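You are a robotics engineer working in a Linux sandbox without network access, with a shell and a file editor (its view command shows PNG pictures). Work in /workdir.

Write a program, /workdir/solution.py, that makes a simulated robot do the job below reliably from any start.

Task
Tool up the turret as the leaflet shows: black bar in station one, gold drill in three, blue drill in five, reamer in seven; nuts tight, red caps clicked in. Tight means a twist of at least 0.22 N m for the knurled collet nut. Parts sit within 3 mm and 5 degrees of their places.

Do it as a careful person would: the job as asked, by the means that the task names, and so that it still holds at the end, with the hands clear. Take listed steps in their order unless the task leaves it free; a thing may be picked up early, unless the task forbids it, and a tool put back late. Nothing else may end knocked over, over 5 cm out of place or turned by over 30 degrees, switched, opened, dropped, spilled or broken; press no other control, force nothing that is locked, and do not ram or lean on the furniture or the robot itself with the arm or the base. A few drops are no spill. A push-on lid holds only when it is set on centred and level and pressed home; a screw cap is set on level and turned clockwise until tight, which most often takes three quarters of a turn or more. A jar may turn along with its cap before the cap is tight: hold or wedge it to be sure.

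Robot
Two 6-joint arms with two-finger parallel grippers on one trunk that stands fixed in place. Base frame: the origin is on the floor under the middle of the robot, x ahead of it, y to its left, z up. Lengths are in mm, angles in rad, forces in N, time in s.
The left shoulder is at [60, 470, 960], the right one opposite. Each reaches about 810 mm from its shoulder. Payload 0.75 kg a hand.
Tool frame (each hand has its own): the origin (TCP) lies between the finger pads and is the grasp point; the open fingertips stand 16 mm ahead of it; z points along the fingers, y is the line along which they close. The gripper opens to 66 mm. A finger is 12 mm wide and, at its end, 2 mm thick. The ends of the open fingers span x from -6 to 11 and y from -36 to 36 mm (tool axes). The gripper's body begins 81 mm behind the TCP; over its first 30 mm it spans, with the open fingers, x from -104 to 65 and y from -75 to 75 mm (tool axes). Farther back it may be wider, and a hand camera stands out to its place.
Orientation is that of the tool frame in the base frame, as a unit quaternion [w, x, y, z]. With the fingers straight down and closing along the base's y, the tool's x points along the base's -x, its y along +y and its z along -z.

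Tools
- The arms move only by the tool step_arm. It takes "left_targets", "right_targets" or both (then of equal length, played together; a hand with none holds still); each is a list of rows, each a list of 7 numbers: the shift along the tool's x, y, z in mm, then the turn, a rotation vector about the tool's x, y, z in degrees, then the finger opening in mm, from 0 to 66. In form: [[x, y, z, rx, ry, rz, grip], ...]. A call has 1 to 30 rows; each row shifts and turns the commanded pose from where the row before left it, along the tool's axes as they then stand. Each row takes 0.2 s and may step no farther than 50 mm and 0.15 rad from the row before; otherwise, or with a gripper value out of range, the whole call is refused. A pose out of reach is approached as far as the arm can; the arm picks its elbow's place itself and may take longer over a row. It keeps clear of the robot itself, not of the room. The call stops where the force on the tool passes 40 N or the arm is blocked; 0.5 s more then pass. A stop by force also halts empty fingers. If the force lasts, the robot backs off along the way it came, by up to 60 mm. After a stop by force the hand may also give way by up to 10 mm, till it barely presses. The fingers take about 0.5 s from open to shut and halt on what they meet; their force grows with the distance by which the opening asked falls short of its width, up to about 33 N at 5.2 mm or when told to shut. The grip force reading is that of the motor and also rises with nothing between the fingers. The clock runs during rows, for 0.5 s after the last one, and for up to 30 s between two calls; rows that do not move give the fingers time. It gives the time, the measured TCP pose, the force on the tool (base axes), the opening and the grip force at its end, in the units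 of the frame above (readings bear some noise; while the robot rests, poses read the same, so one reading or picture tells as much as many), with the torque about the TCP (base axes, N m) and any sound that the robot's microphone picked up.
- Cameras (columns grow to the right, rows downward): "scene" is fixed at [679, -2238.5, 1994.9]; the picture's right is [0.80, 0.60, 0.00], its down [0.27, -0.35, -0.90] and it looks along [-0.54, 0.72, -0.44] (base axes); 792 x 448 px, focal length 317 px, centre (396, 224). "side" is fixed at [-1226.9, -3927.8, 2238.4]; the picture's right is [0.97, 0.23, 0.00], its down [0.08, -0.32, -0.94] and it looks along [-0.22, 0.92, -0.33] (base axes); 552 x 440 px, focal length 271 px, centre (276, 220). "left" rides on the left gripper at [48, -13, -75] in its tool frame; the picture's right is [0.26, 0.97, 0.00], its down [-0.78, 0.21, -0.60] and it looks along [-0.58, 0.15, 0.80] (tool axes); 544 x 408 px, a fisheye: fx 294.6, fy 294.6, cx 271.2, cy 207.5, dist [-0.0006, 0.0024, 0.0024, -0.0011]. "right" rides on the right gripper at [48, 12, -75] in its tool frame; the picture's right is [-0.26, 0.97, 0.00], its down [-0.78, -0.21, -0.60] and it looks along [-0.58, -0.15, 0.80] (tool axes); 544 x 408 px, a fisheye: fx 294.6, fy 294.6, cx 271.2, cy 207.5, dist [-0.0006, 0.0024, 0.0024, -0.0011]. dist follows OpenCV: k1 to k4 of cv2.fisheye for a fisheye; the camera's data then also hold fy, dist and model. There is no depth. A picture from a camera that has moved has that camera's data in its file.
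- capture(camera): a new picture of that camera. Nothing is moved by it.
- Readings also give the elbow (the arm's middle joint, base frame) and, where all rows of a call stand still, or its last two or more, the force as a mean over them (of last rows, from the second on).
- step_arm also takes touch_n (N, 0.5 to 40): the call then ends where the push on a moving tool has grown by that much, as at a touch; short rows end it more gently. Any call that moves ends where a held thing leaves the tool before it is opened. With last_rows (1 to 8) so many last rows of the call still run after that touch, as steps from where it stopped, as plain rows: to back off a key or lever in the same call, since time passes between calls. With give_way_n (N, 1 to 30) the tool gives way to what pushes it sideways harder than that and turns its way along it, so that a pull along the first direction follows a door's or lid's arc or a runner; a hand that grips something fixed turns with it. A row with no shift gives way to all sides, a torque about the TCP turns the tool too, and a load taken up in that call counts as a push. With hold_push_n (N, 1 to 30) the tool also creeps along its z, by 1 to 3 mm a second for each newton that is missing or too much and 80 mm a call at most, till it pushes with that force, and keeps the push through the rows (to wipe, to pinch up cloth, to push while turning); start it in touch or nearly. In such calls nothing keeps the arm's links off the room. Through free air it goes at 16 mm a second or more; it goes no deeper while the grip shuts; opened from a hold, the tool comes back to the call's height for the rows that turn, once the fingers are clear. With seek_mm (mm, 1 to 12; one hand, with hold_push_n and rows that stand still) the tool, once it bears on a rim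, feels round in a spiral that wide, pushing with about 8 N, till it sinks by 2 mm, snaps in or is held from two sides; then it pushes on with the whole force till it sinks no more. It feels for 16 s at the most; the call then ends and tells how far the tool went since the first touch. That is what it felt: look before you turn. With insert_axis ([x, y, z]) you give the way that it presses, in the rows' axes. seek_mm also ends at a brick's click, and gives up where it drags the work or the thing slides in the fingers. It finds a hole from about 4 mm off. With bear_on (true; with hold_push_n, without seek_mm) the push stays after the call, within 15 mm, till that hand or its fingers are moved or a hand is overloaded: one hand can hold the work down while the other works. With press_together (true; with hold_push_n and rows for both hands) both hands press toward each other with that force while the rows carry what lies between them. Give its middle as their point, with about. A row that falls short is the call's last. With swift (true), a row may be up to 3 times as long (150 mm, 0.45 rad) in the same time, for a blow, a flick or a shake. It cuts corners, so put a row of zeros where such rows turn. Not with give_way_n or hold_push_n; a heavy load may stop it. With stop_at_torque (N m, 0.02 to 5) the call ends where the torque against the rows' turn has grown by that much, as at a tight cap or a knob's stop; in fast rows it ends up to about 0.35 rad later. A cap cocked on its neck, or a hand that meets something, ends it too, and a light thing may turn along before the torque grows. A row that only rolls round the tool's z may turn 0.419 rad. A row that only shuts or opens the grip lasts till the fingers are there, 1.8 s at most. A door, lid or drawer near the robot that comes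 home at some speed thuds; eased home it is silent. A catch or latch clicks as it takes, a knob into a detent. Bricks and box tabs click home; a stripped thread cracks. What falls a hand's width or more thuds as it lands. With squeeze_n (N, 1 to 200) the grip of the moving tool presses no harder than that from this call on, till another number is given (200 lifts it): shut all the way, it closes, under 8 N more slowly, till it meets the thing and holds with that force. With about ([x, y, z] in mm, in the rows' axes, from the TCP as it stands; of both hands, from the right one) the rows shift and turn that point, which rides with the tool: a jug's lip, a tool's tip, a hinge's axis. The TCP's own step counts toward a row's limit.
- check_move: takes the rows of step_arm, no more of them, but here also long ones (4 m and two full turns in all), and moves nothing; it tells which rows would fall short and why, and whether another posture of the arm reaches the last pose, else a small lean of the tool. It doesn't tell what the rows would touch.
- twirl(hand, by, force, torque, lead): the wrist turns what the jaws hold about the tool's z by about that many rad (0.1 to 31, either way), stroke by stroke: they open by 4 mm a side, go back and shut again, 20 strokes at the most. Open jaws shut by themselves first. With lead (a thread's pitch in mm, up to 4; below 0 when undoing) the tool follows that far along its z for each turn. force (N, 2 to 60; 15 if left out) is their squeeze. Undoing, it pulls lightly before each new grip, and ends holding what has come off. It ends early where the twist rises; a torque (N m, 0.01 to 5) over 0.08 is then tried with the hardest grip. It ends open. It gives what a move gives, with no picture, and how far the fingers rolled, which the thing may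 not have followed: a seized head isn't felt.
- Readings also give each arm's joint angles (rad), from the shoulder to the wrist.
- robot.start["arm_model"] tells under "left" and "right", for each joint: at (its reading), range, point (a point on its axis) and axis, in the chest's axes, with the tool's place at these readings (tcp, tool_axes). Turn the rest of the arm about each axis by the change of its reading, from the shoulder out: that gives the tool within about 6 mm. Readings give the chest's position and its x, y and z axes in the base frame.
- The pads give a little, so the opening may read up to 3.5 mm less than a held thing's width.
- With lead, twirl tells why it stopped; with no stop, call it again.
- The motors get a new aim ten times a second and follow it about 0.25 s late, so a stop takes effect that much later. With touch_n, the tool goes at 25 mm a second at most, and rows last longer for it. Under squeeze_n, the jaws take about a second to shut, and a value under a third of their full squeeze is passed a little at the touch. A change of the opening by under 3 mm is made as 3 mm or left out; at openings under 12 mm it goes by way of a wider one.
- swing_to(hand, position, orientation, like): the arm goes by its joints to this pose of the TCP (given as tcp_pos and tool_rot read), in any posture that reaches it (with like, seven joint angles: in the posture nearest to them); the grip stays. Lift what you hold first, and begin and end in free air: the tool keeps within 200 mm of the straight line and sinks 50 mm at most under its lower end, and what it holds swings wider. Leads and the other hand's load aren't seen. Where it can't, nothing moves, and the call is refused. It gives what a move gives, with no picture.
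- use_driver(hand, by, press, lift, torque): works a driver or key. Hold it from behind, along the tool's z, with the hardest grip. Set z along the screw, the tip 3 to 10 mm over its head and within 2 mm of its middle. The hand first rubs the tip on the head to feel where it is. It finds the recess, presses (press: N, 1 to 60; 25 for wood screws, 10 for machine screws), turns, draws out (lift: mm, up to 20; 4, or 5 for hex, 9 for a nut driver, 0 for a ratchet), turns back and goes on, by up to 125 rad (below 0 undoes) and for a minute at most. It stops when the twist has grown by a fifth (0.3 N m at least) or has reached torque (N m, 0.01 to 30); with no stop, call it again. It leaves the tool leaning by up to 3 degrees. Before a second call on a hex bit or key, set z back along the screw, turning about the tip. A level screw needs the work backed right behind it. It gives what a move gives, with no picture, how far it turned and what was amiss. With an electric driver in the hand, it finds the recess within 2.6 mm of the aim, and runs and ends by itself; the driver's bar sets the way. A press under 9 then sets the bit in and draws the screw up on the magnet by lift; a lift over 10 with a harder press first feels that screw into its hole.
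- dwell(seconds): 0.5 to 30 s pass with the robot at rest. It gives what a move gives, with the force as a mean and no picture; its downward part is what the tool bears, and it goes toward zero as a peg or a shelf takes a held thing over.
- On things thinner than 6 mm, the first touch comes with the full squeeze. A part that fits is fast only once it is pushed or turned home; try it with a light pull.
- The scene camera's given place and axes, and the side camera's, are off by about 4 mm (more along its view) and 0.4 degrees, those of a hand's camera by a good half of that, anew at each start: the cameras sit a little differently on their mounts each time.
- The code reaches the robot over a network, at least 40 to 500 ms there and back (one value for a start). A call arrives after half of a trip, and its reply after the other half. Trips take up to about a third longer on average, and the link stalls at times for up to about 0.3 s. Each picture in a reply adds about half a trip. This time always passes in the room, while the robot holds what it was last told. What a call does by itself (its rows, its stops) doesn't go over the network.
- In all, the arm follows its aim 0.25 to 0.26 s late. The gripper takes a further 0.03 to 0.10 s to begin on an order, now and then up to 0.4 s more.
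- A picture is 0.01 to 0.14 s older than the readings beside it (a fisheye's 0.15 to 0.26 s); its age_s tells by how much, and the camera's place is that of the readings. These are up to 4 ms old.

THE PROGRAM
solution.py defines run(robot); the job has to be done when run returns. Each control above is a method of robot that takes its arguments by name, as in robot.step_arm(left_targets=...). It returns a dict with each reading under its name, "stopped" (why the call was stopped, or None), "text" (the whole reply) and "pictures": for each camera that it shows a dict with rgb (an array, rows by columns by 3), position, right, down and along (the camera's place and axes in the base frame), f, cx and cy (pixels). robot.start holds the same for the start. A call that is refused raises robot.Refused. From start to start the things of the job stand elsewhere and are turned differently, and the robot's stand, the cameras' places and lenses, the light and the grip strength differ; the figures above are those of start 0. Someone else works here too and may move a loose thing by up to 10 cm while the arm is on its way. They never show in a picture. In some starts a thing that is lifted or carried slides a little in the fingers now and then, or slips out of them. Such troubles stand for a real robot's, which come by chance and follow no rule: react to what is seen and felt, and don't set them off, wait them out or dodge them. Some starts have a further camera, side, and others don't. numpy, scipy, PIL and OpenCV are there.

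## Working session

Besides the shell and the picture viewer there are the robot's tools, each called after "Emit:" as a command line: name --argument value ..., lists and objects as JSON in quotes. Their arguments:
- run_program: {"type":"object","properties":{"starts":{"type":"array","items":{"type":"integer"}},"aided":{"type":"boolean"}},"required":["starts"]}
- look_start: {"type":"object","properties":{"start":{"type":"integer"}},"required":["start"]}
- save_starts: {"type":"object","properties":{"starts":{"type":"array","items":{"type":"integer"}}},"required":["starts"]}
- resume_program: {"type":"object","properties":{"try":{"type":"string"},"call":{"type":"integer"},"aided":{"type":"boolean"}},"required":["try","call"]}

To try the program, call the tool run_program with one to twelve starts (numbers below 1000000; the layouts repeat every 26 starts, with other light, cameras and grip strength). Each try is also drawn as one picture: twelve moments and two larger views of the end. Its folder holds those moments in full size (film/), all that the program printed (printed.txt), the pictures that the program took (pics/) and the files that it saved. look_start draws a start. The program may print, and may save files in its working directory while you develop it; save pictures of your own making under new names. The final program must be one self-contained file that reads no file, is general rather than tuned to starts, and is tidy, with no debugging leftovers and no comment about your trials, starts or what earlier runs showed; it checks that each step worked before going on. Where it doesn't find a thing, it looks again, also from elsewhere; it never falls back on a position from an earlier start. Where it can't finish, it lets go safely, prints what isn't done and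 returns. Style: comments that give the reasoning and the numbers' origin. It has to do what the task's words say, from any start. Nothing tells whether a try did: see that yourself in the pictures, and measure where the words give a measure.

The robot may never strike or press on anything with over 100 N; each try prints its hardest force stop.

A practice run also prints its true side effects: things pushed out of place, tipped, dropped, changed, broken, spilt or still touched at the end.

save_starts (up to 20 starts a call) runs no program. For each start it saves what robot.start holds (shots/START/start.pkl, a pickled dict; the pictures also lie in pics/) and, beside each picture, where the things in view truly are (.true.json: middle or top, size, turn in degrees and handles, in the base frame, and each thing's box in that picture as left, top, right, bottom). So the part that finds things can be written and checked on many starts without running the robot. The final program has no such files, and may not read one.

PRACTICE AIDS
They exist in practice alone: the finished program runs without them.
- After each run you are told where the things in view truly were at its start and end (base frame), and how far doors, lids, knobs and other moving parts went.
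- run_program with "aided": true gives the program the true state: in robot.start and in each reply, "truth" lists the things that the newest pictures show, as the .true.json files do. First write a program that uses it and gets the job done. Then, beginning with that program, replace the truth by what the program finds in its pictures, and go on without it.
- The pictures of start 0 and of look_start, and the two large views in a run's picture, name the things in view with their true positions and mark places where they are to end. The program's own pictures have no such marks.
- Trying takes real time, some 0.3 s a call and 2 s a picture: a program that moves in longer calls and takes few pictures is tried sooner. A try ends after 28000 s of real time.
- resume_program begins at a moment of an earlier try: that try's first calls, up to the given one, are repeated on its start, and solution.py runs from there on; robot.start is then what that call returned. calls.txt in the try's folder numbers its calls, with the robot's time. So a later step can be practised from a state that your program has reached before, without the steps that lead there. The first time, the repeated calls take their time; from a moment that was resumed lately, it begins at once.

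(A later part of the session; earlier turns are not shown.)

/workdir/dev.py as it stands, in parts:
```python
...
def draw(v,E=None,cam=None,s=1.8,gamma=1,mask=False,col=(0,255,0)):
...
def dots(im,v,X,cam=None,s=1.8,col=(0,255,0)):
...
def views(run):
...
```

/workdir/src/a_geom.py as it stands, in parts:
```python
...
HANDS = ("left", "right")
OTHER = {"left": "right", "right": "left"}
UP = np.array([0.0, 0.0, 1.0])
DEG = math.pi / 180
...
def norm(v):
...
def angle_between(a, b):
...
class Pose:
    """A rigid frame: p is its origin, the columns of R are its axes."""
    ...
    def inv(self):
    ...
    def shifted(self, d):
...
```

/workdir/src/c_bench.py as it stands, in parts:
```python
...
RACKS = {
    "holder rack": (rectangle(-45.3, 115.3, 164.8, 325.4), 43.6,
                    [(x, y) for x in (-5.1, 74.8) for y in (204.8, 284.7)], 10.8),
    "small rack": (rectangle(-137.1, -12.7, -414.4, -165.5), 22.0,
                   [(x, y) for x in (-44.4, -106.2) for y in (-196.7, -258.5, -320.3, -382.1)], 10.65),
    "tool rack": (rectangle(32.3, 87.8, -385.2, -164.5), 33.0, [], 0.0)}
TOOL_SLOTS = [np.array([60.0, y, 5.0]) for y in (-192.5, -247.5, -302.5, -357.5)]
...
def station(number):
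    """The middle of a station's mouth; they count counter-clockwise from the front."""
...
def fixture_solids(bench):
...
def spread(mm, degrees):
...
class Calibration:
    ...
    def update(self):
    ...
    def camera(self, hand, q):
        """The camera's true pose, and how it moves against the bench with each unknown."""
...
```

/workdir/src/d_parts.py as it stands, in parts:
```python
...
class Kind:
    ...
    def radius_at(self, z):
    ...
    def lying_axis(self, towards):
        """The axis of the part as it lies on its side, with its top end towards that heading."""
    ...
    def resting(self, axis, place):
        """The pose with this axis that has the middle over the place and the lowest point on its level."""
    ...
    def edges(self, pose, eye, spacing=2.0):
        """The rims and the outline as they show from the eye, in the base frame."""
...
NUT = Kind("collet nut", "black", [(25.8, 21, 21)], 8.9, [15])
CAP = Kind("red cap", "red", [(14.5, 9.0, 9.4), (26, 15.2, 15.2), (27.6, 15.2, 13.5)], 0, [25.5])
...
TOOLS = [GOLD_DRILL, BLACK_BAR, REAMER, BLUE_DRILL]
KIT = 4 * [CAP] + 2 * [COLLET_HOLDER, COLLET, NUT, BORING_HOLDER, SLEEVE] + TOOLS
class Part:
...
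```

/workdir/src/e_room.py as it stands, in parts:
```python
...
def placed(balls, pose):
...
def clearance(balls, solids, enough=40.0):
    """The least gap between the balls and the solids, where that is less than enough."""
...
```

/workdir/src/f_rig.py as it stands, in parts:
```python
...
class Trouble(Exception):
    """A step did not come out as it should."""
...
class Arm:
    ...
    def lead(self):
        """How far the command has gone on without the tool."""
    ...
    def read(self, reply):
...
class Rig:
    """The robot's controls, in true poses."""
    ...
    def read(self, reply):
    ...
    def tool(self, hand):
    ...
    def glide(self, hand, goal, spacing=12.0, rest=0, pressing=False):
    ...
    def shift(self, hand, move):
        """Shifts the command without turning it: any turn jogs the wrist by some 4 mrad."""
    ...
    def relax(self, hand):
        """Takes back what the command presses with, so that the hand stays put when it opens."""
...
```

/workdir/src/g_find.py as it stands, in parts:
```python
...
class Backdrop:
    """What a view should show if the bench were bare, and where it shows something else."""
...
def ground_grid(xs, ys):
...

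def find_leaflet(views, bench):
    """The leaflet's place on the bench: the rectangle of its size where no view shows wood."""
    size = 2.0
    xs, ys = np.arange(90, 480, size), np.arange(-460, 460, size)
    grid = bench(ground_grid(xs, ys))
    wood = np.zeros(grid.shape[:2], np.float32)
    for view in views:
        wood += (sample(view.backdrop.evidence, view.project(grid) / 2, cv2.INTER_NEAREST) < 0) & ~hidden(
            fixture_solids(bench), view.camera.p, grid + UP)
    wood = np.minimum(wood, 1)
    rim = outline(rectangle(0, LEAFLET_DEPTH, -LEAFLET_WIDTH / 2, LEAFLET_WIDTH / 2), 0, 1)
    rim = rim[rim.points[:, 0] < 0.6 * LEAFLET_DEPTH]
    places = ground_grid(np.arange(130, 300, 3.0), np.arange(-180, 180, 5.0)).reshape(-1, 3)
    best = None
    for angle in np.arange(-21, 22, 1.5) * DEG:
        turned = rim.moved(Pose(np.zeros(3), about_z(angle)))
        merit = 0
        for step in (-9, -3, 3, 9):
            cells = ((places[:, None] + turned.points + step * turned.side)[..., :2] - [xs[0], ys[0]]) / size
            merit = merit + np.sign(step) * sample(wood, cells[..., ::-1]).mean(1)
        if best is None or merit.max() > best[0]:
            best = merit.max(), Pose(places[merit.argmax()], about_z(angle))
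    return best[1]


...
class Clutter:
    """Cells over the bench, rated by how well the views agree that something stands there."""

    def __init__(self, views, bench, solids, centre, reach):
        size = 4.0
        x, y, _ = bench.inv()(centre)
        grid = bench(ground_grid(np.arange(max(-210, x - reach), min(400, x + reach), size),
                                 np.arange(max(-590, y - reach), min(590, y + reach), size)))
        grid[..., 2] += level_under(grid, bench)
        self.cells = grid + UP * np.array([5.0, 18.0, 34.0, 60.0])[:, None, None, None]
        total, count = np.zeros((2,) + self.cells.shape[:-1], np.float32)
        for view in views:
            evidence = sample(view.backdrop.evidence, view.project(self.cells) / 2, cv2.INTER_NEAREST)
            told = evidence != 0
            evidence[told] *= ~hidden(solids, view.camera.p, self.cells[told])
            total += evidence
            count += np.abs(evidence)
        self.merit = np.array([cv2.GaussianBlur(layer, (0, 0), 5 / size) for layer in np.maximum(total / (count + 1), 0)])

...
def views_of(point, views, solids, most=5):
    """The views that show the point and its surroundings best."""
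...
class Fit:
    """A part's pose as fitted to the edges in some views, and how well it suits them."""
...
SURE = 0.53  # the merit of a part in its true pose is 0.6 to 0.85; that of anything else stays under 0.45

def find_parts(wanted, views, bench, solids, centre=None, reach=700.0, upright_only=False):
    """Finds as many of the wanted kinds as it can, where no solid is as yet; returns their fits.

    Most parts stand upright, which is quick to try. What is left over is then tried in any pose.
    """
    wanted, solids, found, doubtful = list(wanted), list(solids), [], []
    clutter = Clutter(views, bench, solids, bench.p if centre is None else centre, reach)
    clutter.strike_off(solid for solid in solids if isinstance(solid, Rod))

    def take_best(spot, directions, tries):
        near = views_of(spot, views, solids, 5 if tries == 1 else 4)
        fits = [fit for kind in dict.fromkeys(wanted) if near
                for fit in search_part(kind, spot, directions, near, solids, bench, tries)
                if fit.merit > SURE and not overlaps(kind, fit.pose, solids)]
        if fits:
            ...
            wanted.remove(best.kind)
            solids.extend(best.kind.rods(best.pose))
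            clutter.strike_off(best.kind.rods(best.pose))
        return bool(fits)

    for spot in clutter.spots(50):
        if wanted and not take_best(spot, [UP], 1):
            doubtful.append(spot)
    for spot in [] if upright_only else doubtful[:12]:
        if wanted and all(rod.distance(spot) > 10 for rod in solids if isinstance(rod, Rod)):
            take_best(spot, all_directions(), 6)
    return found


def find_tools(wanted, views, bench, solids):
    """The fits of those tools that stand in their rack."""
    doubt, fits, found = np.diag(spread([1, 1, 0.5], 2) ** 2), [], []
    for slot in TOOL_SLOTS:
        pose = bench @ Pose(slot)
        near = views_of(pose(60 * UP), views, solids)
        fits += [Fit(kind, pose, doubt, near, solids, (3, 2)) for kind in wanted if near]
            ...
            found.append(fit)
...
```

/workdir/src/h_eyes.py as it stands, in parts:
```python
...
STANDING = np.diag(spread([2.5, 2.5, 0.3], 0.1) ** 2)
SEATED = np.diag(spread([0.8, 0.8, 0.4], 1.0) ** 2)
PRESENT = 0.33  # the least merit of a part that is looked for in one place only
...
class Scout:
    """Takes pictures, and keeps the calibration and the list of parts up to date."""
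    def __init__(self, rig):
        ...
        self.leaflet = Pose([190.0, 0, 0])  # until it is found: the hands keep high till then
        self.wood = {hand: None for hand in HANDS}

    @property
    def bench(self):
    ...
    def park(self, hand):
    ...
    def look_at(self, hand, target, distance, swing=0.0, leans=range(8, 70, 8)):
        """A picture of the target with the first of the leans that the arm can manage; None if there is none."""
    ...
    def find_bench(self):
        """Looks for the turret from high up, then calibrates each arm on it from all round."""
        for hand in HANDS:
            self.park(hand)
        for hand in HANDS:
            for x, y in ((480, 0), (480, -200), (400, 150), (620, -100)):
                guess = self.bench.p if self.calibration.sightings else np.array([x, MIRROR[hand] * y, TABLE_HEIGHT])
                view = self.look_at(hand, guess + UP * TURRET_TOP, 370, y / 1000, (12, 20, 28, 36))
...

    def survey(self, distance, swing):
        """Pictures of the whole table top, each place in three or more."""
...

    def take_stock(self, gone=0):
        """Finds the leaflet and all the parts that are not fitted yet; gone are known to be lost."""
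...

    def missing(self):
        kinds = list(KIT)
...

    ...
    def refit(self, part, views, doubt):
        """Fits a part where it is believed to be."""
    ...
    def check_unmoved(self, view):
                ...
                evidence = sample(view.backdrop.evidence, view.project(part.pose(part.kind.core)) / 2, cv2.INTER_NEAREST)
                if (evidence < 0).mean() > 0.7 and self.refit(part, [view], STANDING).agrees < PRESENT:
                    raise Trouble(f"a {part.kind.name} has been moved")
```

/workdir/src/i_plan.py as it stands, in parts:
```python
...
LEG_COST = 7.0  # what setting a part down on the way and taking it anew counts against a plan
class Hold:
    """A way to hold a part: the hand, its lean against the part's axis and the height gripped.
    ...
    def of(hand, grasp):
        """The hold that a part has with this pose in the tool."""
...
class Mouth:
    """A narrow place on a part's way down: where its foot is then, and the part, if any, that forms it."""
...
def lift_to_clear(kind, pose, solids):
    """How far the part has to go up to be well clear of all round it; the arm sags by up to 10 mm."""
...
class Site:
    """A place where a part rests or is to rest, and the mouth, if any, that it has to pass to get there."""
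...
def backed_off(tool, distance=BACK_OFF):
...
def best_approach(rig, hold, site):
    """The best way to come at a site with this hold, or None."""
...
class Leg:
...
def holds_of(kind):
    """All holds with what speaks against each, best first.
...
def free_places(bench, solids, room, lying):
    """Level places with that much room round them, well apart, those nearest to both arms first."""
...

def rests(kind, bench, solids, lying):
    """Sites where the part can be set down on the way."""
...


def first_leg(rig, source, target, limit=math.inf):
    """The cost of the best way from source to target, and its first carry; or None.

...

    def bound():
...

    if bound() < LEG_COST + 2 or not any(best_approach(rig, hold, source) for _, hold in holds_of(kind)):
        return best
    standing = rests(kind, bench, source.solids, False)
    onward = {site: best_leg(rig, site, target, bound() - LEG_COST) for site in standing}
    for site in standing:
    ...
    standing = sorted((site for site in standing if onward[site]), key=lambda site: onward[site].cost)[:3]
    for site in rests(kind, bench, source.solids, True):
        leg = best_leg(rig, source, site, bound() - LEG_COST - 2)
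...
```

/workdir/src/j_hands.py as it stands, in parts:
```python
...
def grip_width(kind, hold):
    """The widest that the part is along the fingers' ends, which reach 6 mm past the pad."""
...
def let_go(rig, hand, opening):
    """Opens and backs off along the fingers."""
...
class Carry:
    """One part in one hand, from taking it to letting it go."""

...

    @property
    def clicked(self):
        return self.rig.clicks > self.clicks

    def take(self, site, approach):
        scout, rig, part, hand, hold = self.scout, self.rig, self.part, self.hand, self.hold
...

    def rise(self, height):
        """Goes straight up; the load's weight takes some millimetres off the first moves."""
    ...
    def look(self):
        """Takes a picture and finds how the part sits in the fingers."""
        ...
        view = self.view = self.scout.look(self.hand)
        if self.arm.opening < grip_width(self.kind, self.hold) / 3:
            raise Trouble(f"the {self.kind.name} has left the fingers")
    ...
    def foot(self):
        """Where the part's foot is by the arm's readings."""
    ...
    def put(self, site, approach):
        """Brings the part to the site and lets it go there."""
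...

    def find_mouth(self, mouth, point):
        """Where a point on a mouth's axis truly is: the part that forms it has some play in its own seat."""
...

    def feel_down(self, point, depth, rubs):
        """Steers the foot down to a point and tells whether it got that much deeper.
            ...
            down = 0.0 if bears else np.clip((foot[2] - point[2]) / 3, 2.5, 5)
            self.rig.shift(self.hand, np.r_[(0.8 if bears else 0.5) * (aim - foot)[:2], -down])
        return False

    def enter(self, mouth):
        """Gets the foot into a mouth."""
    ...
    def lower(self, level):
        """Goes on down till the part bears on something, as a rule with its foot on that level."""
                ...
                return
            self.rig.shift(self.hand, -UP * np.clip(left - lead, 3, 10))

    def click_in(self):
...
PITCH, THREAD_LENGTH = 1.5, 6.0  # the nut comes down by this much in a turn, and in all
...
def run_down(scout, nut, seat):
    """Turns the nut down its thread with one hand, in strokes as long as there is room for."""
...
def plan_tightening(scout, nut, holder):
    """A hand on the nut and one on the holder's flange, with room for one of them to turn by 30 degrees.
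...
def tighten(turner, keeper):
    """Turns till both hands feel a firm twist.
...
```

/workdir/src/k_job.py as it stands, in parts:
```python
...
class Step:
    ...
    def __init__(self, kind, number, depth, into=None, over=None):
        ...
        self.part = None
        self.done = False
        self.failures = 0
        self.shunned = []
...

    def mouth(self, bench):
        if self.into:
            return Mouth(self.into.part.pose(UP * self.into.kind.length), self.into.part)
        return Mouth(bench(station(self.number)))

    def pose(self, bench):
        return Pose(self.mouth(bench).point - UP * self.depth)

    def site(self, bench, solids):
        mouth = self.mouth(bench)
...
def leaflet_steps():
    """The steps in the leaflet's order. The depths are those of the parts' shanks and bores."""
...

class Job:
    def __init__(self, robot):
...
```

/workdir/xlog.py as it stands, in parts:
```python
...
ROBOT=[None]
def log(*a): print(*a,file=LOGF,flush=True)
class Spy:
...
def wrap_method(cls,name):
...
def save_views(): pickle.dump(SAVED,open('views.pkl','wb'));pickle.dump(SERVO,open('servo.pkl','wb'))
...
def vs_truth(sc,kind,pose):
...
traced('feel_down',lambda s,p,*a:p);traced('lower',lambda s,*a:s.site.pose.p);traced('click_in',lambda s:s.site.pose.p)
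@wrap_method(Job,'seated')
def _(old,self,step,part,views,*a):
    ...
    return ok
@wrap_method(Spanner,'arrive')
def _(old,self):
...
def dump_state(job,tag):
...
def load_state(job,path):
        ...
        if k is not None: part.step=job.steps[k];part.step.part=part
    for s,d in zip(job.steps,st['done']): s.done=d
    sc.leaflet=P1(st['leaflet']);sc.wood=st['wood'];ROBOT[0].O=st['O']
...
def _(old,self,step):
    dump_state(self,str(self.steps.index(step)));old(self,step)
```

```bash
cd /workdir; cat runs/030_start5/log.txt
```

```text
missing []
STATE 0 call 61 t 92.0
TAKE red cap right lean 20 h26 spin 280 open 46 cost 0.1 [-145.7 -124.1    0.4] lift 22.0 call 61 t 92.0
  confirm v [28, 29] [1, 1] a0.77 c1.00 d [-0.  -0.2  0.1] T[-0.2 -0.7 -0.3] t0/0 y37
  look v30(free) a0.66 n85 dfoot [-0.9 -0.2 -0.2] dax 0.5 corr [0. 0. 0.] T[-0.3 -0.9 -0.9] t0/0 y37
 PUT [-58.7 -58.7  47.5] spin 50 cost 0.0 lift 37.0 w 28.6 call 74
  look v31 a0.65 n85 dfoot [-0.3 -0.2  0. ] dax 0.8 corr [ 0.   0.1 -0.6] T[-0.1 -0.4 -1. ] t1/0 y-105
   feel_down True 1.8,1.1,21.2(0) 0.8,1.5,16.2(0) -0.0,0.7,10.9(0) -0.7,-0.4,6.8(1) -0.6,-0.0,3.2(2) -0.8,-0.2,0.6(2) -0.1,0.4,-0.9(1) -0.4,0.3,-4.5(2) F [-1.9 -2.2  3.2] lead [ 2.  -1.1  2.1] call 85
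      !! 88 None snap
   lower None -0.4,0.3,10.0(2) -0.0,1.3,3.4(-1) -0.0,1.5,3.3(-4) -0.4,1.1,2.1(-6) F [-1.4 -2.5 14.2] lead [ 2.3 -1.9 -6. ] call 88
   click_in None -0.4,1.1,2.1(-6) F [-1.4 -2.5 14.2] lead [ 2.3 -1.9 -6. ] call 88
 SEATED True the red cap of station 2 v [32] a0.67 c1.00 [-0.   0.  48.8] T[-0.4 -0.5 -0.6] t0/1 y-104 t 146.2
STATE 1 call 93 t 146.2
TAKE red cap right lean 30 h26 spin 0 open 46 cost 0.3 [-161.4 -453.1    0.1] lift 22.0 call 93 t 146.2
  confirm v [33, 34] [1, 1] a0.70 c1.00 d [-0.3 -0.2  0.2] T[-0.2 -0.8 -0.1] t0/0 y115
  look v35 a0.62 n85 dfoot [-1.   0.8  0.4] dax 0.6 corr [0.1 0.6 0. ] T[ 0.1  0.2 -0.3] t0/1 y115
 PUT [ 58.7 -58.7  47.5] spin 40 cost 0.0 lift 37.0 w 28.4 call 106
  look v36 a0.59 n87 dfoot [-0.1 -0.  -0.5] dax 0.8 corr [ 0.1 -0.2 -0.3] T[-0.3 -0.8 -0.6] t0/0 y20
   feel_down True 3.5,-0.6,22.8(0) 4.2,2.4,22.4(-4) 3.1,2.1,17.7(-5) 1.1,0.7,11.3(-3) 0.1,1.4,9.5(-5) 0.1,1.4,6.4(-5) 0.2,1.7,3.9(-5) -0.9,0.6,0.3(-4) -0.9,0.7,-1.5(-5) -0.6,1.2,-3.1(-6) -0.6,1.2,-5.1(-6) F [2.1 2.4 3.3] lead [-0.4 -7.4 -6.4] call 120
   lower None -0.6,1.2,9.4(-6) -0.5,1.1,5.9(-6) -0.2,1.5,3.0(-6) 0.2,1.7,2.6(-9) 0.4,1.9,2.4(-11) F [0.3 1.  7.8] lead [ -1.1  -8.1 -11.3] call 124
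      !! 125 None snap
   click_in None 0.4,1.9,2.4(-11) 0.3,1.9,1.0(-14) F [ 1.6  2.8 12.2] lead [ -2.4  -9.4 -13.9] call 125
 SEATED True the red cap of station 4 v [37] a0.70 c1.00 [-0.1  0.  48.6] T[ 0.3 -0.4 -0.4] t0/1 y20 t 194.8
STATE 2 call 130 t 194.8
TAKE red cap right lean 30 h26 spin 280 open 46 cost 2.4 [ 141.5 -306.8    0. ] lift 22.0 call 130 t 194.8
TROUBLE a reamer has been moved call 132
```

```bash
cd /workdir; cat > t30.py <<'E'
from dev import *
V=views(sys.argv[1]);ims=[]
for i in map(int,sys.argv[2:]):
    v=V[i];im=draw(v,s=1.4,gamma=.8)
    for n,p in v.d['parts']:
        k=[k for k in KIT if k.name==n][0];E=k.edges(Pose(*p),v.camera.p,4.0);dots(im,v,E.points,s=1.4)
    if v.d['held']:
        k=[k for k in KIT if k.name==v.d['held'][0]][0];E=k.edges(v.tool@Pose(*v.d['held'][1]),v.camera.p,2.0);dots(im,v,E.points,s=1.4,col=(255,255,0))
    cv2.putText(im,str(i),(10,30),0,1,(0,255,255),2);ims.append(im)
if len(ims)>1 and len(ims)%2: ims.append(ims[0]*0)
cv2.imwrite('v/a.png',ims[0] if len(ims)==1 else np.vstack([np.hstack(ims[k:k+2]) for k in range(0,len(ims),2)]))
E
python3 t30.py 030_start5 -1
```

```text
(no output)
```

View /workdir/v/a.png

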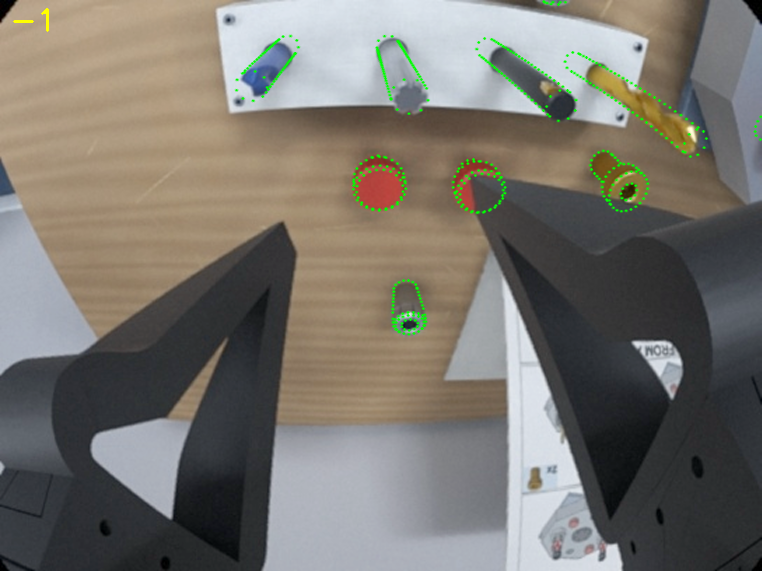

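```bash
cd /workdir; cat t20.py; ls shots | head -40
```

```text
from dev import *
class FakeRig:
    def __init__(s,O): s.calibration=Calibration(); s.calibration.put_bench(O)
def layout(n):
    T={}
    for f in glob.glob(f'shots/{n}/pics/*.true.json'):
        d=json.load(open(f))
        for t in (d if isinstance(d,list) else d.get('things',d)): T[(t['name'],tuple(t['centre']))]=t
    T=list(T.values())
    d=[t for t in T if t['name']=='twist drill'][0]['centre']
    O=np.array([round((d[0]-60)/5)*5,round((d[1]+192.5)/10)*10,740.])
    parts=[]
    for t in T:
        k=KN.get(t['name'])
        if k is None: continue
        c=np.array(t['centre'])
        if t['tilt']<4: parts.append(Part(k,Pose([c[0],c[1],t['foot_top_z'][0]])))
        else:
            R=about_z((t['yaw']-90)*DEG)@about_y(t['tilt']*DEG)
            parts.append(Part(k,Pose(c-R[:,2]*k.length/2,R)))
    for k,s in zip(TOOLS,TOOL_SLOTS):
        if not any(p.kind is k for p in parts): parts.append(Part(k,Pose(O+s)))
    lf=[t for t in T if t['name']=='leaflet']
    if lf:
        a=(lf[0]['yaw']+90)*DEG;c=np.array(lf[0]['centre'])-O;c[2]=0
        lf=Pose(c-96.5*flat(a),about_z(a))
    else: lf=Pose([230.,0,0])
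    return O,parts,lf
if __name__=='__main__':
  for n in map(int,sys.argv[1:]):
    O,parts,lf=layout(n);rig=FakeRig(O);B=rig.calibration.bench;t0=time.time();out=[]
    def solids(wo=None): return room_solids(B,lf)+[r for p in parts if p is not wo for r in p.solids()]
    for st in leaflet_steps():
        tag='%s%d'%(st.kind.name.split()[0][:3]+st.kind.name.split()[-1][:1],st.number);legs=[]
        for it in range(4):
            best=None
            for p in parts:
                if p.kind is st.kind and not p.step:
                    tg=st.site(B,solids(p))
                    r=first_leg(rig,Site(p.kind,p.pose,solids(p)),tg,best[0] if best else math.inf)
                    if r: best=(*r,p,tg)
            if not best: break
            c,leg,p,tg=best;p.pose=leg.target.pose;legs.append('%s%d/%.0f'%(leg.hold.hand[0],round(leg.hold.lean/DEG),leg.cost))
            if leg.target is tg: break
        if not best or leg.target is not tg:
            legs.append('NONE' if any(p.kind is st.kind and not p.step for p in parts) else 'absent')
            p=next((p for p in parts if p.kind is st.kind and not p.step),None)
            if p is None: p=Part(st.kind,None);parts.append(p)
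            else:
                for nm,site in (('src',Site(p.kind,p.pose,solids(p))),('dst',st.site(B,solids(p)))):
                    print('   ',tag,nm,site.pose.p,site.pose.p-O,'lift',site.lift,['%s%d/%.0f'%(h.hand[0],round(h.lean/DEG),a.cost) for c,h in holds_of(p.kind) for a in [best_approach(rig,h,site)] if a])
                    print('       near',[(s.name,round(float(s.distance(site.pose.p+UP*20)))) for s in site.solids if s.distance(site.pose.p+UP*20)<70], 'leaflet',lf.p,heading(lf.R[:,0])/DEG)
            p.pose=st.pose(B)
        p.step=st;st.part=p
        out.append(tag+':'+'>'.join(legs))
    print(n,O[:2],'%.0fs'%(time.time()-t0),' '.join(out),flush=True)
0
1
10
11
12
13
14
15
16
17
18
19
2
20
21
22
23
24
25
3
4
5
6
7
8
9
```

```bash
cd /workdir; python3 - <<'E'
p='src/h_eyes.py';s=open(p).read()
a=s.index('    def take_stock(self, gone=0):');b=s.index('    def missing(self):')
s=s[:a]+'''    def round_turret(self):
        """Pictures of the turret from all the sides that the arms can see it from."""
        views = []
        for hand in HANDS:
            self.park(OTHER[hand])
            for swing in (-0.7, 0.0, 0.7):
                views.append(self.look_at(hand, self.bench(UP * 110), 290, swing, (40, 32, 24, 48, 16)))
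        return [view for view in views if view]

    def find_leaflet(self, views):
        for view in views:
            view.backdrop = Backdrop(view, self.bench, fixture_solids(self.bench), self.wood[view.hand])
        self.leaflet = leaflet_place(views, self.bench)

    def find_loose(self, views, slots):
        """Finds the parts that are missing from the list; slots are the poses that tools may stand in."""
        for view in views:
            view.backdrop = Backdrop(view, self.bench, self.solids(), self.wood[view.hand])
        self.enter(find_tools([kind for kind in self.missing() if kind in TOOLS], slots, views, self.solids()))
        self.enter(find_parts(self.missing(), views, self.bench, self.solids()))

'''+s[b:]
s=s.replace('''                if (evidence < 0).mean() > 0.7 and self.refit(part, [view], STANDING).agrees < PRESENT:
                    raise Trouble(f"a {part.kind.name} has been moved")
''','''                if (evidence < 0).mean() > 0.7:
                    # Steel on a steel rack looks bare too, but there its colour is still right.
                    fit = self.refit(part, [view], STANDING)
                    if fit.agrees < PRESENT and fit.coloured < 0.3:
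                        raise Trouble(f"a {part.kind.name} has been moved")
''')
open(p,'w').write(s)

p='src/g_find.py';s=open(p).read()
s=s.replace('def find_leaflet(views, bench):','def leaflet_place(views, bench):')
s=s.replace('''def find_tools(wanted, views, bench, solids):
    """The fits of those tools that stand in their rack."""
    doubt, fits, found = np.diag(spread([1, 1, 0.5], 2) ** 2), [], []
    for slot in TOOL_SLOTS:
        pose = bench @ Pose(slot)
''','''def find_tools(wanted, slots, views, solids):
    """The fits of those tools that stand in one of the slots."""
    doubt, fits, found = np.diag(spread([1, 1, 0.5], 2) ** 2), [], []
    for pose in slots:
''')
s=s.replace('def find_parts(wanted, views, bench, solids, centre=None, reach=700.0, upright_only=False):','def find_parts(wanted, views, bench, solids):')
s=s.replace('clutter = Clutter(views, bench, solids, bench.p if centre is None else centre, reach)','clutter = Clutter(views, bench, solids)')
s=s.replace('for spot in [] if upright_only else doubtful[:12]:','for spot in doubtful[:12]:')
s=s.replace('''    def __init__(self, views, bench, solids, centre, reach):
        size = 4.0
        x, y, _ = bench.inv()(centre)
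        grid = bench(ground_grid(np.arange(max(-210, x - reach), min(400, x + reach), size),
                                 np.arange(max(-590, y - reach), min(590, y + reach), size)))
''','''    def __init__(self, views, bench, solids):
        size = 4.0
        grid = bench(ground_grid(np.arange(-210, 400, size), np.arange(-590, 590, size)))
''')
open(p,'w').write(s)

p='src/i_plan.py';s=open(p).read()
a=s.index('def rests(kind, bench, solids, lying):');b=s.index('def first_leg(')
s=s[:a]+'''def standing_rests(kind, bench, solids, slots):
    """Sites where the part can be stood on the way; a tool needs one of the slots (mouth and depth) for that."""
    if kind in TOOLS:
        sites = [Site(kind, Pose(mouth.point - UP * depth), solids, mouth) for mouth, depth in slots]
        return [site for site in sites if clearance(np.array([[*(site.mouth.point + 12 * UP), 1]]), solids) > 1]
    return [Site(kind, Pose(place), solids) for place in free_places(bench, solids, kind.radius + 20, False)[:10]]


def lying_rests(kind, bench, solids):
    return [Site(kind, kind.resting(kind.lying_axis(a * DEG), place), solids)
            for place in free_places(bench, solids, kind.length / 2 + 22, True)[:9] for a in range(0, 360, 30)]


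def taking_cost(rig, site):
    """What speaks against the best way to take a part from the site."""
    least = math.inf
    for cost, hold in holds_of(site.kind):
        approach = cost < least and best_approach(rig, hold, site)
        least = min(least, cost + approach.cost) if approach else least
    return least


'''+s[b:]
s=s.replace('def first_leg(rig, source, target, limit=math.inf):','def first_leg(rig, source, target, slots, limit=math.inf):')
s=s.replace('''    if bound() < LEG_COST + 2 or not any(best_approach(rig, hold, source) for _, hold in holds_of(kind)):
        return best
    standing = rests(kind, bench, source.solids, False)
''','''    if bound() < LEG_COST + 2 or taking_cost(rig, source) > bound():
        return best
    standing = standing_rests(kind, bench, source.solids, slots)
''')
s=s.replace('for site in rests(kind, bench, source.solids, True):','for site in lying_rests(kind, bench, source.solids):')
open(p,'w').write(s)

p='src/j_hands.py';s=open(p).read()
s=s.replace('''            self.rig.shift(self.hand, np.r_[(0.8 if bears else 0.5) * (aim - foot)[:2], -down])
''','''            self.sink(np.r_[(0.8 if bears else 0.5) * (aim - foot)[:2], -down])
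''')
s=s.replace('''            self.rig.shift(self.hand, -UP * np.clip(left - lead, 3, 10))
''','''            self.sink(-UP * np.clip(left - lead, 3, 10))
''')
s=s.replace('''    def feel_down(self''','''    def sink(self, move):
        """A step down. As long as the foot follows, it bears on nothing, and the command has no lead."""
        before = self.foot()[2]
        self.rig.shift(self.hand, move)
        if self.foot()[2] < before + min(0.5 * move[2], -1.2):
            self.arm.aim = None

    def feel_down(self''')
s=s.replace('''    def find_mouth(self''','''    def put_away(self, slots):
        """Sets the part down wherever that is easiest with the hold that it has."""
        bench, solids = self.scout.bench, self.scout.solids()
        self.rig.relax(self.hand)
        self.rise(lift_to_clear(self.kind, self.rig.tool(self.hand) @ self.part.grasp, solids))
        self.look()
        self.hold = Hold.of(self.hand, self.part.grasp)
        for sites in (standing_rests(self.kind, bench, solids, slots), lying_rests(self.kind, bench, solids)):
            sites = [site for site in sites if best_approach(self.rig, self.hold, site)]
            if sites:
                site = min(sites, key=lambda other: other.options[self.hold.key].cost)
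                return self.put(site, site.options[self.hold.key])
        raise Trouble(f"there is no place for the {self.kind.name}")

    def find_mouth(self''')
open(p,'w').write(s)

p='src/k_job.py';s=open(p).read()
s=s.replace('''    def mouth(self, bench):''','''    @property
    def ready(self):
        return all(step.done for step in (self.into, self.over) if step)

    def mouth(self, bench):''')
s=s[:s.index('class Job:')]+'''MOST_FAILURES = 7
AWKWARD = 7.0  # a taking cost above this means a stretched arm or little room


class Job:
    def __init__(self, robot):
        self.rig = Rig(robot)
        self.scout = Scout(self.rig)
        self.steps = leaflet_steps()
        self.carry = None
        self.lost = 0  # parts that a thorough search has not brought to light

    @property
    def loose(self):
        return [part for part in self.scout.parts if not part.step]

    def slots(self):
        """Where a tool can stand, as mouth and depth: in its rack, or in a collet or sleeve that is still empty."""
        bench, depth = self.scout.bench, RACKS["tool rack"][1] - TOOL_SLOTS[0][2]
        return [(Mouth(bench(slot + UP * depth)), depth) for slot in TOOL_SLOTS] + [
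            (step.mouth(bench), step.depth) for step in self.steps if step.kind in TOOLS and step.ready and not step.part]

    def source(self, part, more=()):
        return Site(part.kind, part.pose, self.scout.solids([part]) + list(more))

    def fit_at(self, step, views, highest):
        """The best fit of the step's part on its axis, from its seat up to that much higher."""
        pose, solids = step.pose(self.scout.bench), self.scout.solids([step.part, self.carry and self.carry.part])
        doubt = np.diag(spread([0.8, 0.8, 2.0], 1.0) ** 2)
        fits = [Fit(step.kind, pose.shifted(UP * up), doubt, views, solids)
                for up in np.arange(-THREAD_LENGTH * (step.kind is NUT), highest, 3.0)]
        return max(fits, key=lambda fit: fit.merit + 0.08 * step.is_home(self.scout.bench, fit.pose))

    def review(self, step, views):
        """Brings what is known about a step's place up to date."""
        scout, part = self.scout, step.part
        if not step.ready:
            gone = True
        elif part:
            near = views_of(part.middle, views, scout.solids([part]))
            fit = near and scout.refit(part, near, SEATED)
            gone = fit and fit.count > 80 and fit.merit < 0.2
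        else:
            gone, near = False, views_of(step.mouth(scout.bench).point + 10 * UP, views, scout.solids())
            fit = near and step.kind in scout.missing() and self.fit_at(step, near, step.depth + 6)
            if fit and fit.merit > SURE:
                scout.parts.append(Part(step.kind, fit.pose))
                if step.is_home(scout.bench, fit.pose) and (step.clicked or step.kind is not CAP):
                    step.accept(scout.parts[-1])
        if part and gone:
            scout.parts.remove(part)
            step.part, step.done = None, False

    def take_stock(self):
        """Finds all the parts anew; while some are missing, it looks again from elsewhere."""
        scout, views, self.carry = self.scout, [], None
        for distance, swing in ((320, 0.0), (270, 0.5), (250, -0.5)):
            views += scout.survey(distance, swing)
            scout.find_leaflet(views)
            scout.parts = [part for part in scout.parts if part.step]
            for step in self.steps:
                self.review(step, views)
            scout.find_loose(views, [Pose(mouth.point - UP * depth) for mouth, depth in self.slots()])
            if len(scout.missing()) <= self.lost:
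                break
        self.lost = len(scout.missing())

    def move(self, part, leg):
        self.carry = Carry(self.scout, part, leg.hold)
        self.carry.take(leg.source, leg.taking)
        self.carry.put(leg.target, leg.target.options[leg.hold.key])

    def set_aside(self, part):
        """Moves a part to where it can still be taken when the turret is complete."""
        bench, best = self.scout.bench, None
        source = self.source(part)
        built = source.solids + [rod for step in self.steps for rod in step.kind.rods(step.pose(bench))]
        for site in standing_rests(part.kind, bench, built, self.slots()):
            later = taking_cost(self.rig, site)
            way = later < AWKWARD and first_leg(self.rig, source, site, [], best[0] - later if best else math.inf)
            best = (way[0] + later, way[1]) if way else best
        if best:
            self.move(part, best[1])
        return bool(best)

    def make_way(self, step):
        """Moves aside the parts that lie on the step's place, or that it would put out of reach."""
        pose = step.pose(self.scout.bench)
        balls, rods = placed(step.kind.balls, pose), step.kind.rods(pose)
        for part in self.loose:
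            if norm((part.middle - pose.p)[:2]) < 8 and part.kind is step.kind:
                continue
            if min(clearance(balls + [0, 0, up, 0], part.solids()) for up in (0, 20, 40)) < 4:
                if not self.set_aside(part):
                    raise Trouble(f"a {part.kind.name} is in the way")
            elif norm((part.middle - pose.p)[:2]) < 230 and part.kind not in TOOLS:
                after = taking_cost(self.rig, self.source(part, rods))
                if after > AWKWARD and after > taking_cost(self.rig, self.source(part)) + 0.5:
                    self.set_aside(part)

    def fetch(self, step):
        """Brings the handiest part of its kind to the step's place."""
        scout = self.scout
        for _ in range(4):
            best, parts = None, [part for part in self.loose if part.kind is step.kind]
            # One that is already part of the way in is the one to go on with.
            for part in [part for part in parts if norm((part.middle - step.pose(scout.bench).p)[:2]) < 8] or parts:
                target = step.site(scout.bench, scout.solids([part]))
                target.options.update({key: None for key in step.shunned})
                way = first_leg(self.rig, self.source(part), target, self.slots(), best[0] if best else math.inf)
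                best = (*way, part, target) if way else best
            if best is None:
                step.shunned.clear()
                raise Trouble("there is no way to fetch it")
            _, leg, part, target = best
            try:
                self.move(part, leg)
            finally:
                if self.carry.site is target:
                    # Should it come to another try, that one will be with another hold.
                    step.shunned.append(leg.hold.key)
                    step.clicked = self.carry.clicked
            if leg.target is target:
                return part
        raise Trouble("it is still on its way")

    def do(self, step):
        scout = self.scout
        if step.part is None:
            self.make_way(step)
            part = self.fetch(step)
            fit = self.fit_at(step, [scout.look(self.carry.hand)], 13)
            part.pose = fit.pose
            if fit.merit < PRESENT or not step.is_home(scout.bench, fit.pose):
                raise Trouble("it is not seen in its seat")
            if step.kind is CAP and not step.clicked:
                raise Trouble("it has not clicked in")
            step.accept(part)
        if step.kind is NUT:
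            run_down(scout, step.part, step.pose(scout.bench).shifted(-UP * THREAD_LENGTH))
            hands = plan_tightening(scout, step.part, step.into.part)
            if hands is None:
                raise Trouble("there is no room for both hands")
            tighten(*hands)
        step.done = True

    def free_hand(self, hand):
        """Puts down what the hand holds, or lets go of what it grips."""
        rig, arm = self.rig, self.rig.arms[hand]
        for _ in range(3):
            if arm.load and self.carry.holds:
                try:
                    self.carry.put_away(self.slots())
                except Trouble as trouble:
                    print(f"Putting down the {self.carry.kind.name}: {trouble}.")
        if arm.load and self.carry.holds:
            self.carry.lower(self.scout.bench.p[2])
        if arm.load or arm.grip == 0:
            let_go(rig, hand, arm.opening + 14)

    def withdraw(self):
        """Gets both hands empty and out of the way; returns whether that worked."""
        for attempt in range(4):
            try:
                for hand in HANDS:
                    self.free_hand(hand)
                for hand in HANDS[::(-1) ** attempt]:
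                    if attempt > 1:
                        self.rig.glide(hand, backed_off(self.rig.tool(hand), 15).shifted(15 * UP), rest=1)
                    self.scout.park(hand)
                return True
            except Trouble as trouble:
                print(f"Withdrawing: {trouble}.")
        return False

    def work(self):
        """Does the steps in their order. After any trouble the whole bench is looked over again."""
        known, checked, mishaps = False, False, 0
        while mishaps < 6:
            step = None
            try:
                if not self.scout.calibrated:
                    self.scout.find_bench()
                if not known:
                    self.take_stock()
                    known = True
                step = next((step for step in self.steps
                             if step.ready and not step.done and step.failures < MOST_FAILURES), None)
                if step:
                    checked = False
                    self.do(step)
                elif checked:
                    return
                else:
                    views, checked, self.carry = self.scout.round_turret(), True, None
                    for other in self.steps:
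                        self.review(other, views)
                    known = len(self.scout.missing()) <= self.lost
            except Trouble as trouble:
                print(f"At {step}: {trouble}." if step else f"Looking round: {trouble}.")
                if step:
                    step.failures += 1
                else:
                    mishaps += 1
                known = False
                mishaps += not self.withdraw()


def run(robot):
    job = Job(robot)
    job.work()
    job.withdraw()
    left = [str(step) for step in job.steps if not step.done]
    print("Not done: " + "; ".join(left) + "." if left else "The turret is tooled up.")
'''
s=s.replace('''        self.done = False
        self.failures''','''        self.done = self.clicked = False
        self.failures''')
s=s.replace('''    def mouth(self, bench):
        if self.into:
            return Mouth(self.into.part.pose(UP * self.into.kind.length), self.into.part)
        return Mouth(bench(station(self.number)))
''','''    def mouth(self, bench):
        if self.into is None:
            return Mouth(bench(station(self.number)))
        below = self.into.part
        return Mouth((below.pose if below else self.into.pose(bench))(UP * self.into.kind.length), below)
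''')
s=s.replace('''    def site(self, bench, solids):''','''    def is_home(self, bench, pose):
        """Whether a part with this pose is down in its seat; a nut may also be anywhere on its thread."""
        height = pose.p[2] - self.pose(bench).p[2]
        return -2.2 - THREAD_LENGTH * (self.kind is NUT) < height < 2.2

    def accept(self, part):
        self.part, part.step = part, self

    def site(self, bench, solids):''')
open(p,'w').write(s)

p='src/j_hands.py';s=open(p).read()
s=s.replace('''    def take(self, site, approach):''','''    @property
    def holds(self):
        return self.arm.opening > self.kind.radius_at(0) / 2

    def take(self, site, approach):''')
s=s.replace("if self.arm.opening < grip_width(self.kind, self.hold) / 3:","if not self.holds:")
open(p,'w').write(s)

p='src/h_eyes.py';s=open(p).read()
s=s.replace('''        self.wood = {hand: None for hand in HANDS}
''','''        self.wood = {hand: None for hand in HANDS}
        self.calibrated = False
''')
s=s.replace('''                        break
            self.park(hand)
''','''                        break
            self.park(hand)
        self.calibrated = True
''')
open(p,'w').write(s)

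p='xlog.py';s=open(p).read()
a=s.index("@wrap_method(Job,'seated')");b=s.index("@wrap_method(Spanner,'arrive')")
s=s[:a]+'''@wrap_method(Job,'fit_at')
def _(old,self,step,views,*a):
    f=old(self,step,views,*a)
    if len(views)==1 or f.merit>.4: log(' AT',step,'v',[v.index for v in views],'a%.2f c%.2f n%d'%(f.agrees,f.coloured,f.count),self.scout.bench.inv()(f.pose.p)-station(step.number)*[1,1,0],'home',step.is_home(self.scout.bench,f.pose),vs_truth(self.scout,step.kind,f.pose),'t',self.rig.reply['time'])
    return f
@wrap_method(Job,'review')
def _(old,self,step,views):
    if step.part and step.ready:
        near=views_of(step.part.middle,views,self.scout.solids([step.part]));f=near and self.scout.refit(step.part,near,SEATED)
        if f: REV.append('%s%d %.2f/%d'%(step.kind.name[:3],step.number,f.merit,f.count))
    old(self,step,views)
    if step is self.steps[-1]: log('REVIEW',' '.join(REV));REV.clear()
REV=[]
@wrap_method(Job,'take_stock')
def _(old,self):
    old(self);log('STOCK missing',[k.name for k in self.scout.missing()],'odd',[(p.kind.name,self.scout.bench.inv()(p.middle).round(),round(angle_between(p.pose.R[:,2],UP)/DEG)) for p in self.loose if angle_between(p.pose.R[:,2],UP)>3*DEG],'call',ROBOT[0].n)
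@wrap_method(Job,'set_aside')
def _(old,self,part):
    log('ASIDE',part.kind.name);r=old(self,part);log('ASIDE',r);return r
_print=print
def print(*a,**k):
    if 'file' in k: return _print(*a,**k)
    _print(*a,**k);log('PRINT',*a,'call',ROBOT[0].n)
'''+s[b:]
s=s.replace("    for s,d in zip(job.steps,st['done']): s.done=d","    for s,d in zip(job.steps,st['done']): s.done=s.clicked=d\n    sc.calibrated=True")
s=s.replace('''    dump_state(self,str(self.steps.index(step)));old(self,step)''','''    dump_state(self,str(self.steps.index(step))+'x'*step.failures);old(self,step)''')
open(p,'w').write(s)
E
cat > ex14.py <<'E'
_run=run
def run(robot):
    global MOST_FAILURES
    MOST_FAILURES=3
    try: _run(Spy(robot))
    finally: save_views()
E
python3 build.py xlog.py ex14.py; python3 -c "import solution" && rm log.txt
```

```text
(no output)
```

Emit:
run_program --starts '[5]' --aided true

```text
start 5: the program ran to its end; ended at 2012 s after 1336 calls; force stops 3, the hardest at 40 N; side effects: none; picture: runs/031_start5/film.png
truly, at the start (base frame, mm): boring holder middle [723.0, 285.0, 775.0], turned -117.0 degrees; reducing sleeve middle [335.0, 65.0, 759.0], turned -153.0 degrees; boring holder middle [372.0, 406.0, 775.0], turned 56.0 degrees; reducing sleeve middle [624.0, -130.0, 759.0], turned -112.0 degrees; collet holder middle [545.0, 376.0, 778.0], turned -31.0 degrees; spring collet middle [510.0, -208.0, 759.0], turned 59.0 degrees; collet holder middle [572.0, 159.0, 778.0], turned 113.0 degrees; spring collet middle [745.0, -263.0, 759.0], turned 124.0 degrees; twist drill middle [555.0, -173.0, 801.0], turned -90.0 degrees; boring bar middle [555.0, -227.0, 794.0], turned -90.0 degrees; knurled collet nut middle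 [375.0, 148.0, 753.0], turned 26.0 degrees; knurled collet nut middle [343.0, 287.0, 753.0], turned 116.0 degrees; blanking cap middle [636.0, -287.0, 754.0], turned -25.0 degrees; blanking cap middle [333.0, -434.0, 754.0], turned 115.0 degrees; blanking cap middle [349.0, -105.0, 754.0], turned 37.0 degrees; blanking cap middle [638.0, -226.0, 754.0], turned 139.0 degrees
truly, at the end (base frame, mm): boring holder middle [412.0, 20.0, 801.0], turned -154.0 degrees; reducing sleeve middle [578.0, 20.0, 827.0], turned 130.0 degrees; boring holder middle [578.0, 20.0, 801.0], turned 173.0 degrees; reducing sleeve middle [412.0, 19.0, 827.0], turned -84.0 degrees; collet holder middle [495.0, -63.0, 804.0], turned 125.0 degrees; collet holder middle [495.0, 103.0, 804.0], turned 19.0 degrees; twist drill middle [495.0, -64.0, 872.0], turned 132.0 degrees; boring bar middle [412.0, 20.0, 855.0], turned -133.0 degrees; reamer middle [495.0, 102.0, 867.0], turned 166.0 degrees; short spot drill middle [578.0, 20.0, 846.0], turned -151.0 degrees; knurled collet nut middle [495.0, -63.0, 845.0], turned 7.0 degrees; knurled collet nut middle [495.0, 103.0, 845.0], turned 87.0 degrees; blanking cap middle [554.0, 79.0, 802.0], turned 142.0 degrees; blanking cap middle [554.0, -39.0, 802.0], turned 22.0 degrees; blanking cap middle [436.0, -39.0, 802.0], turned -113.0 degrees; blanking cap middle [417.0, -201.0, 776.0], turned -117.0 degrees
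At the red cap of station 8: a reducing sleeve has been moved.
At the red cap of station 8: a reducing sleeve has been moved.
At the red cap of station 8: a reducing sleeve has been moved.
At the boring holder of station 1: the left arm was stopped in row 5 (left hand): the force on the tool passed its limit at 40 N (the readings are from after the stop); the commanded pose is now the measured one.
Putting down the boring holder: the left arm was stopped in row 3 (left hand): the force on the tool passed its limit at 40 N (the readings are from after the stop); the commanded pose is now the measured one.
Putting down the boring holder: the left arm was stopped in row 3 (left hand): the force on the tool passed its limit at 40 N (the readings are from after the stop); the commanded pose is now the measured one.
At the blue drill of station 5: the right arm does not reach there.
Not done: the red cap of station 8.
```

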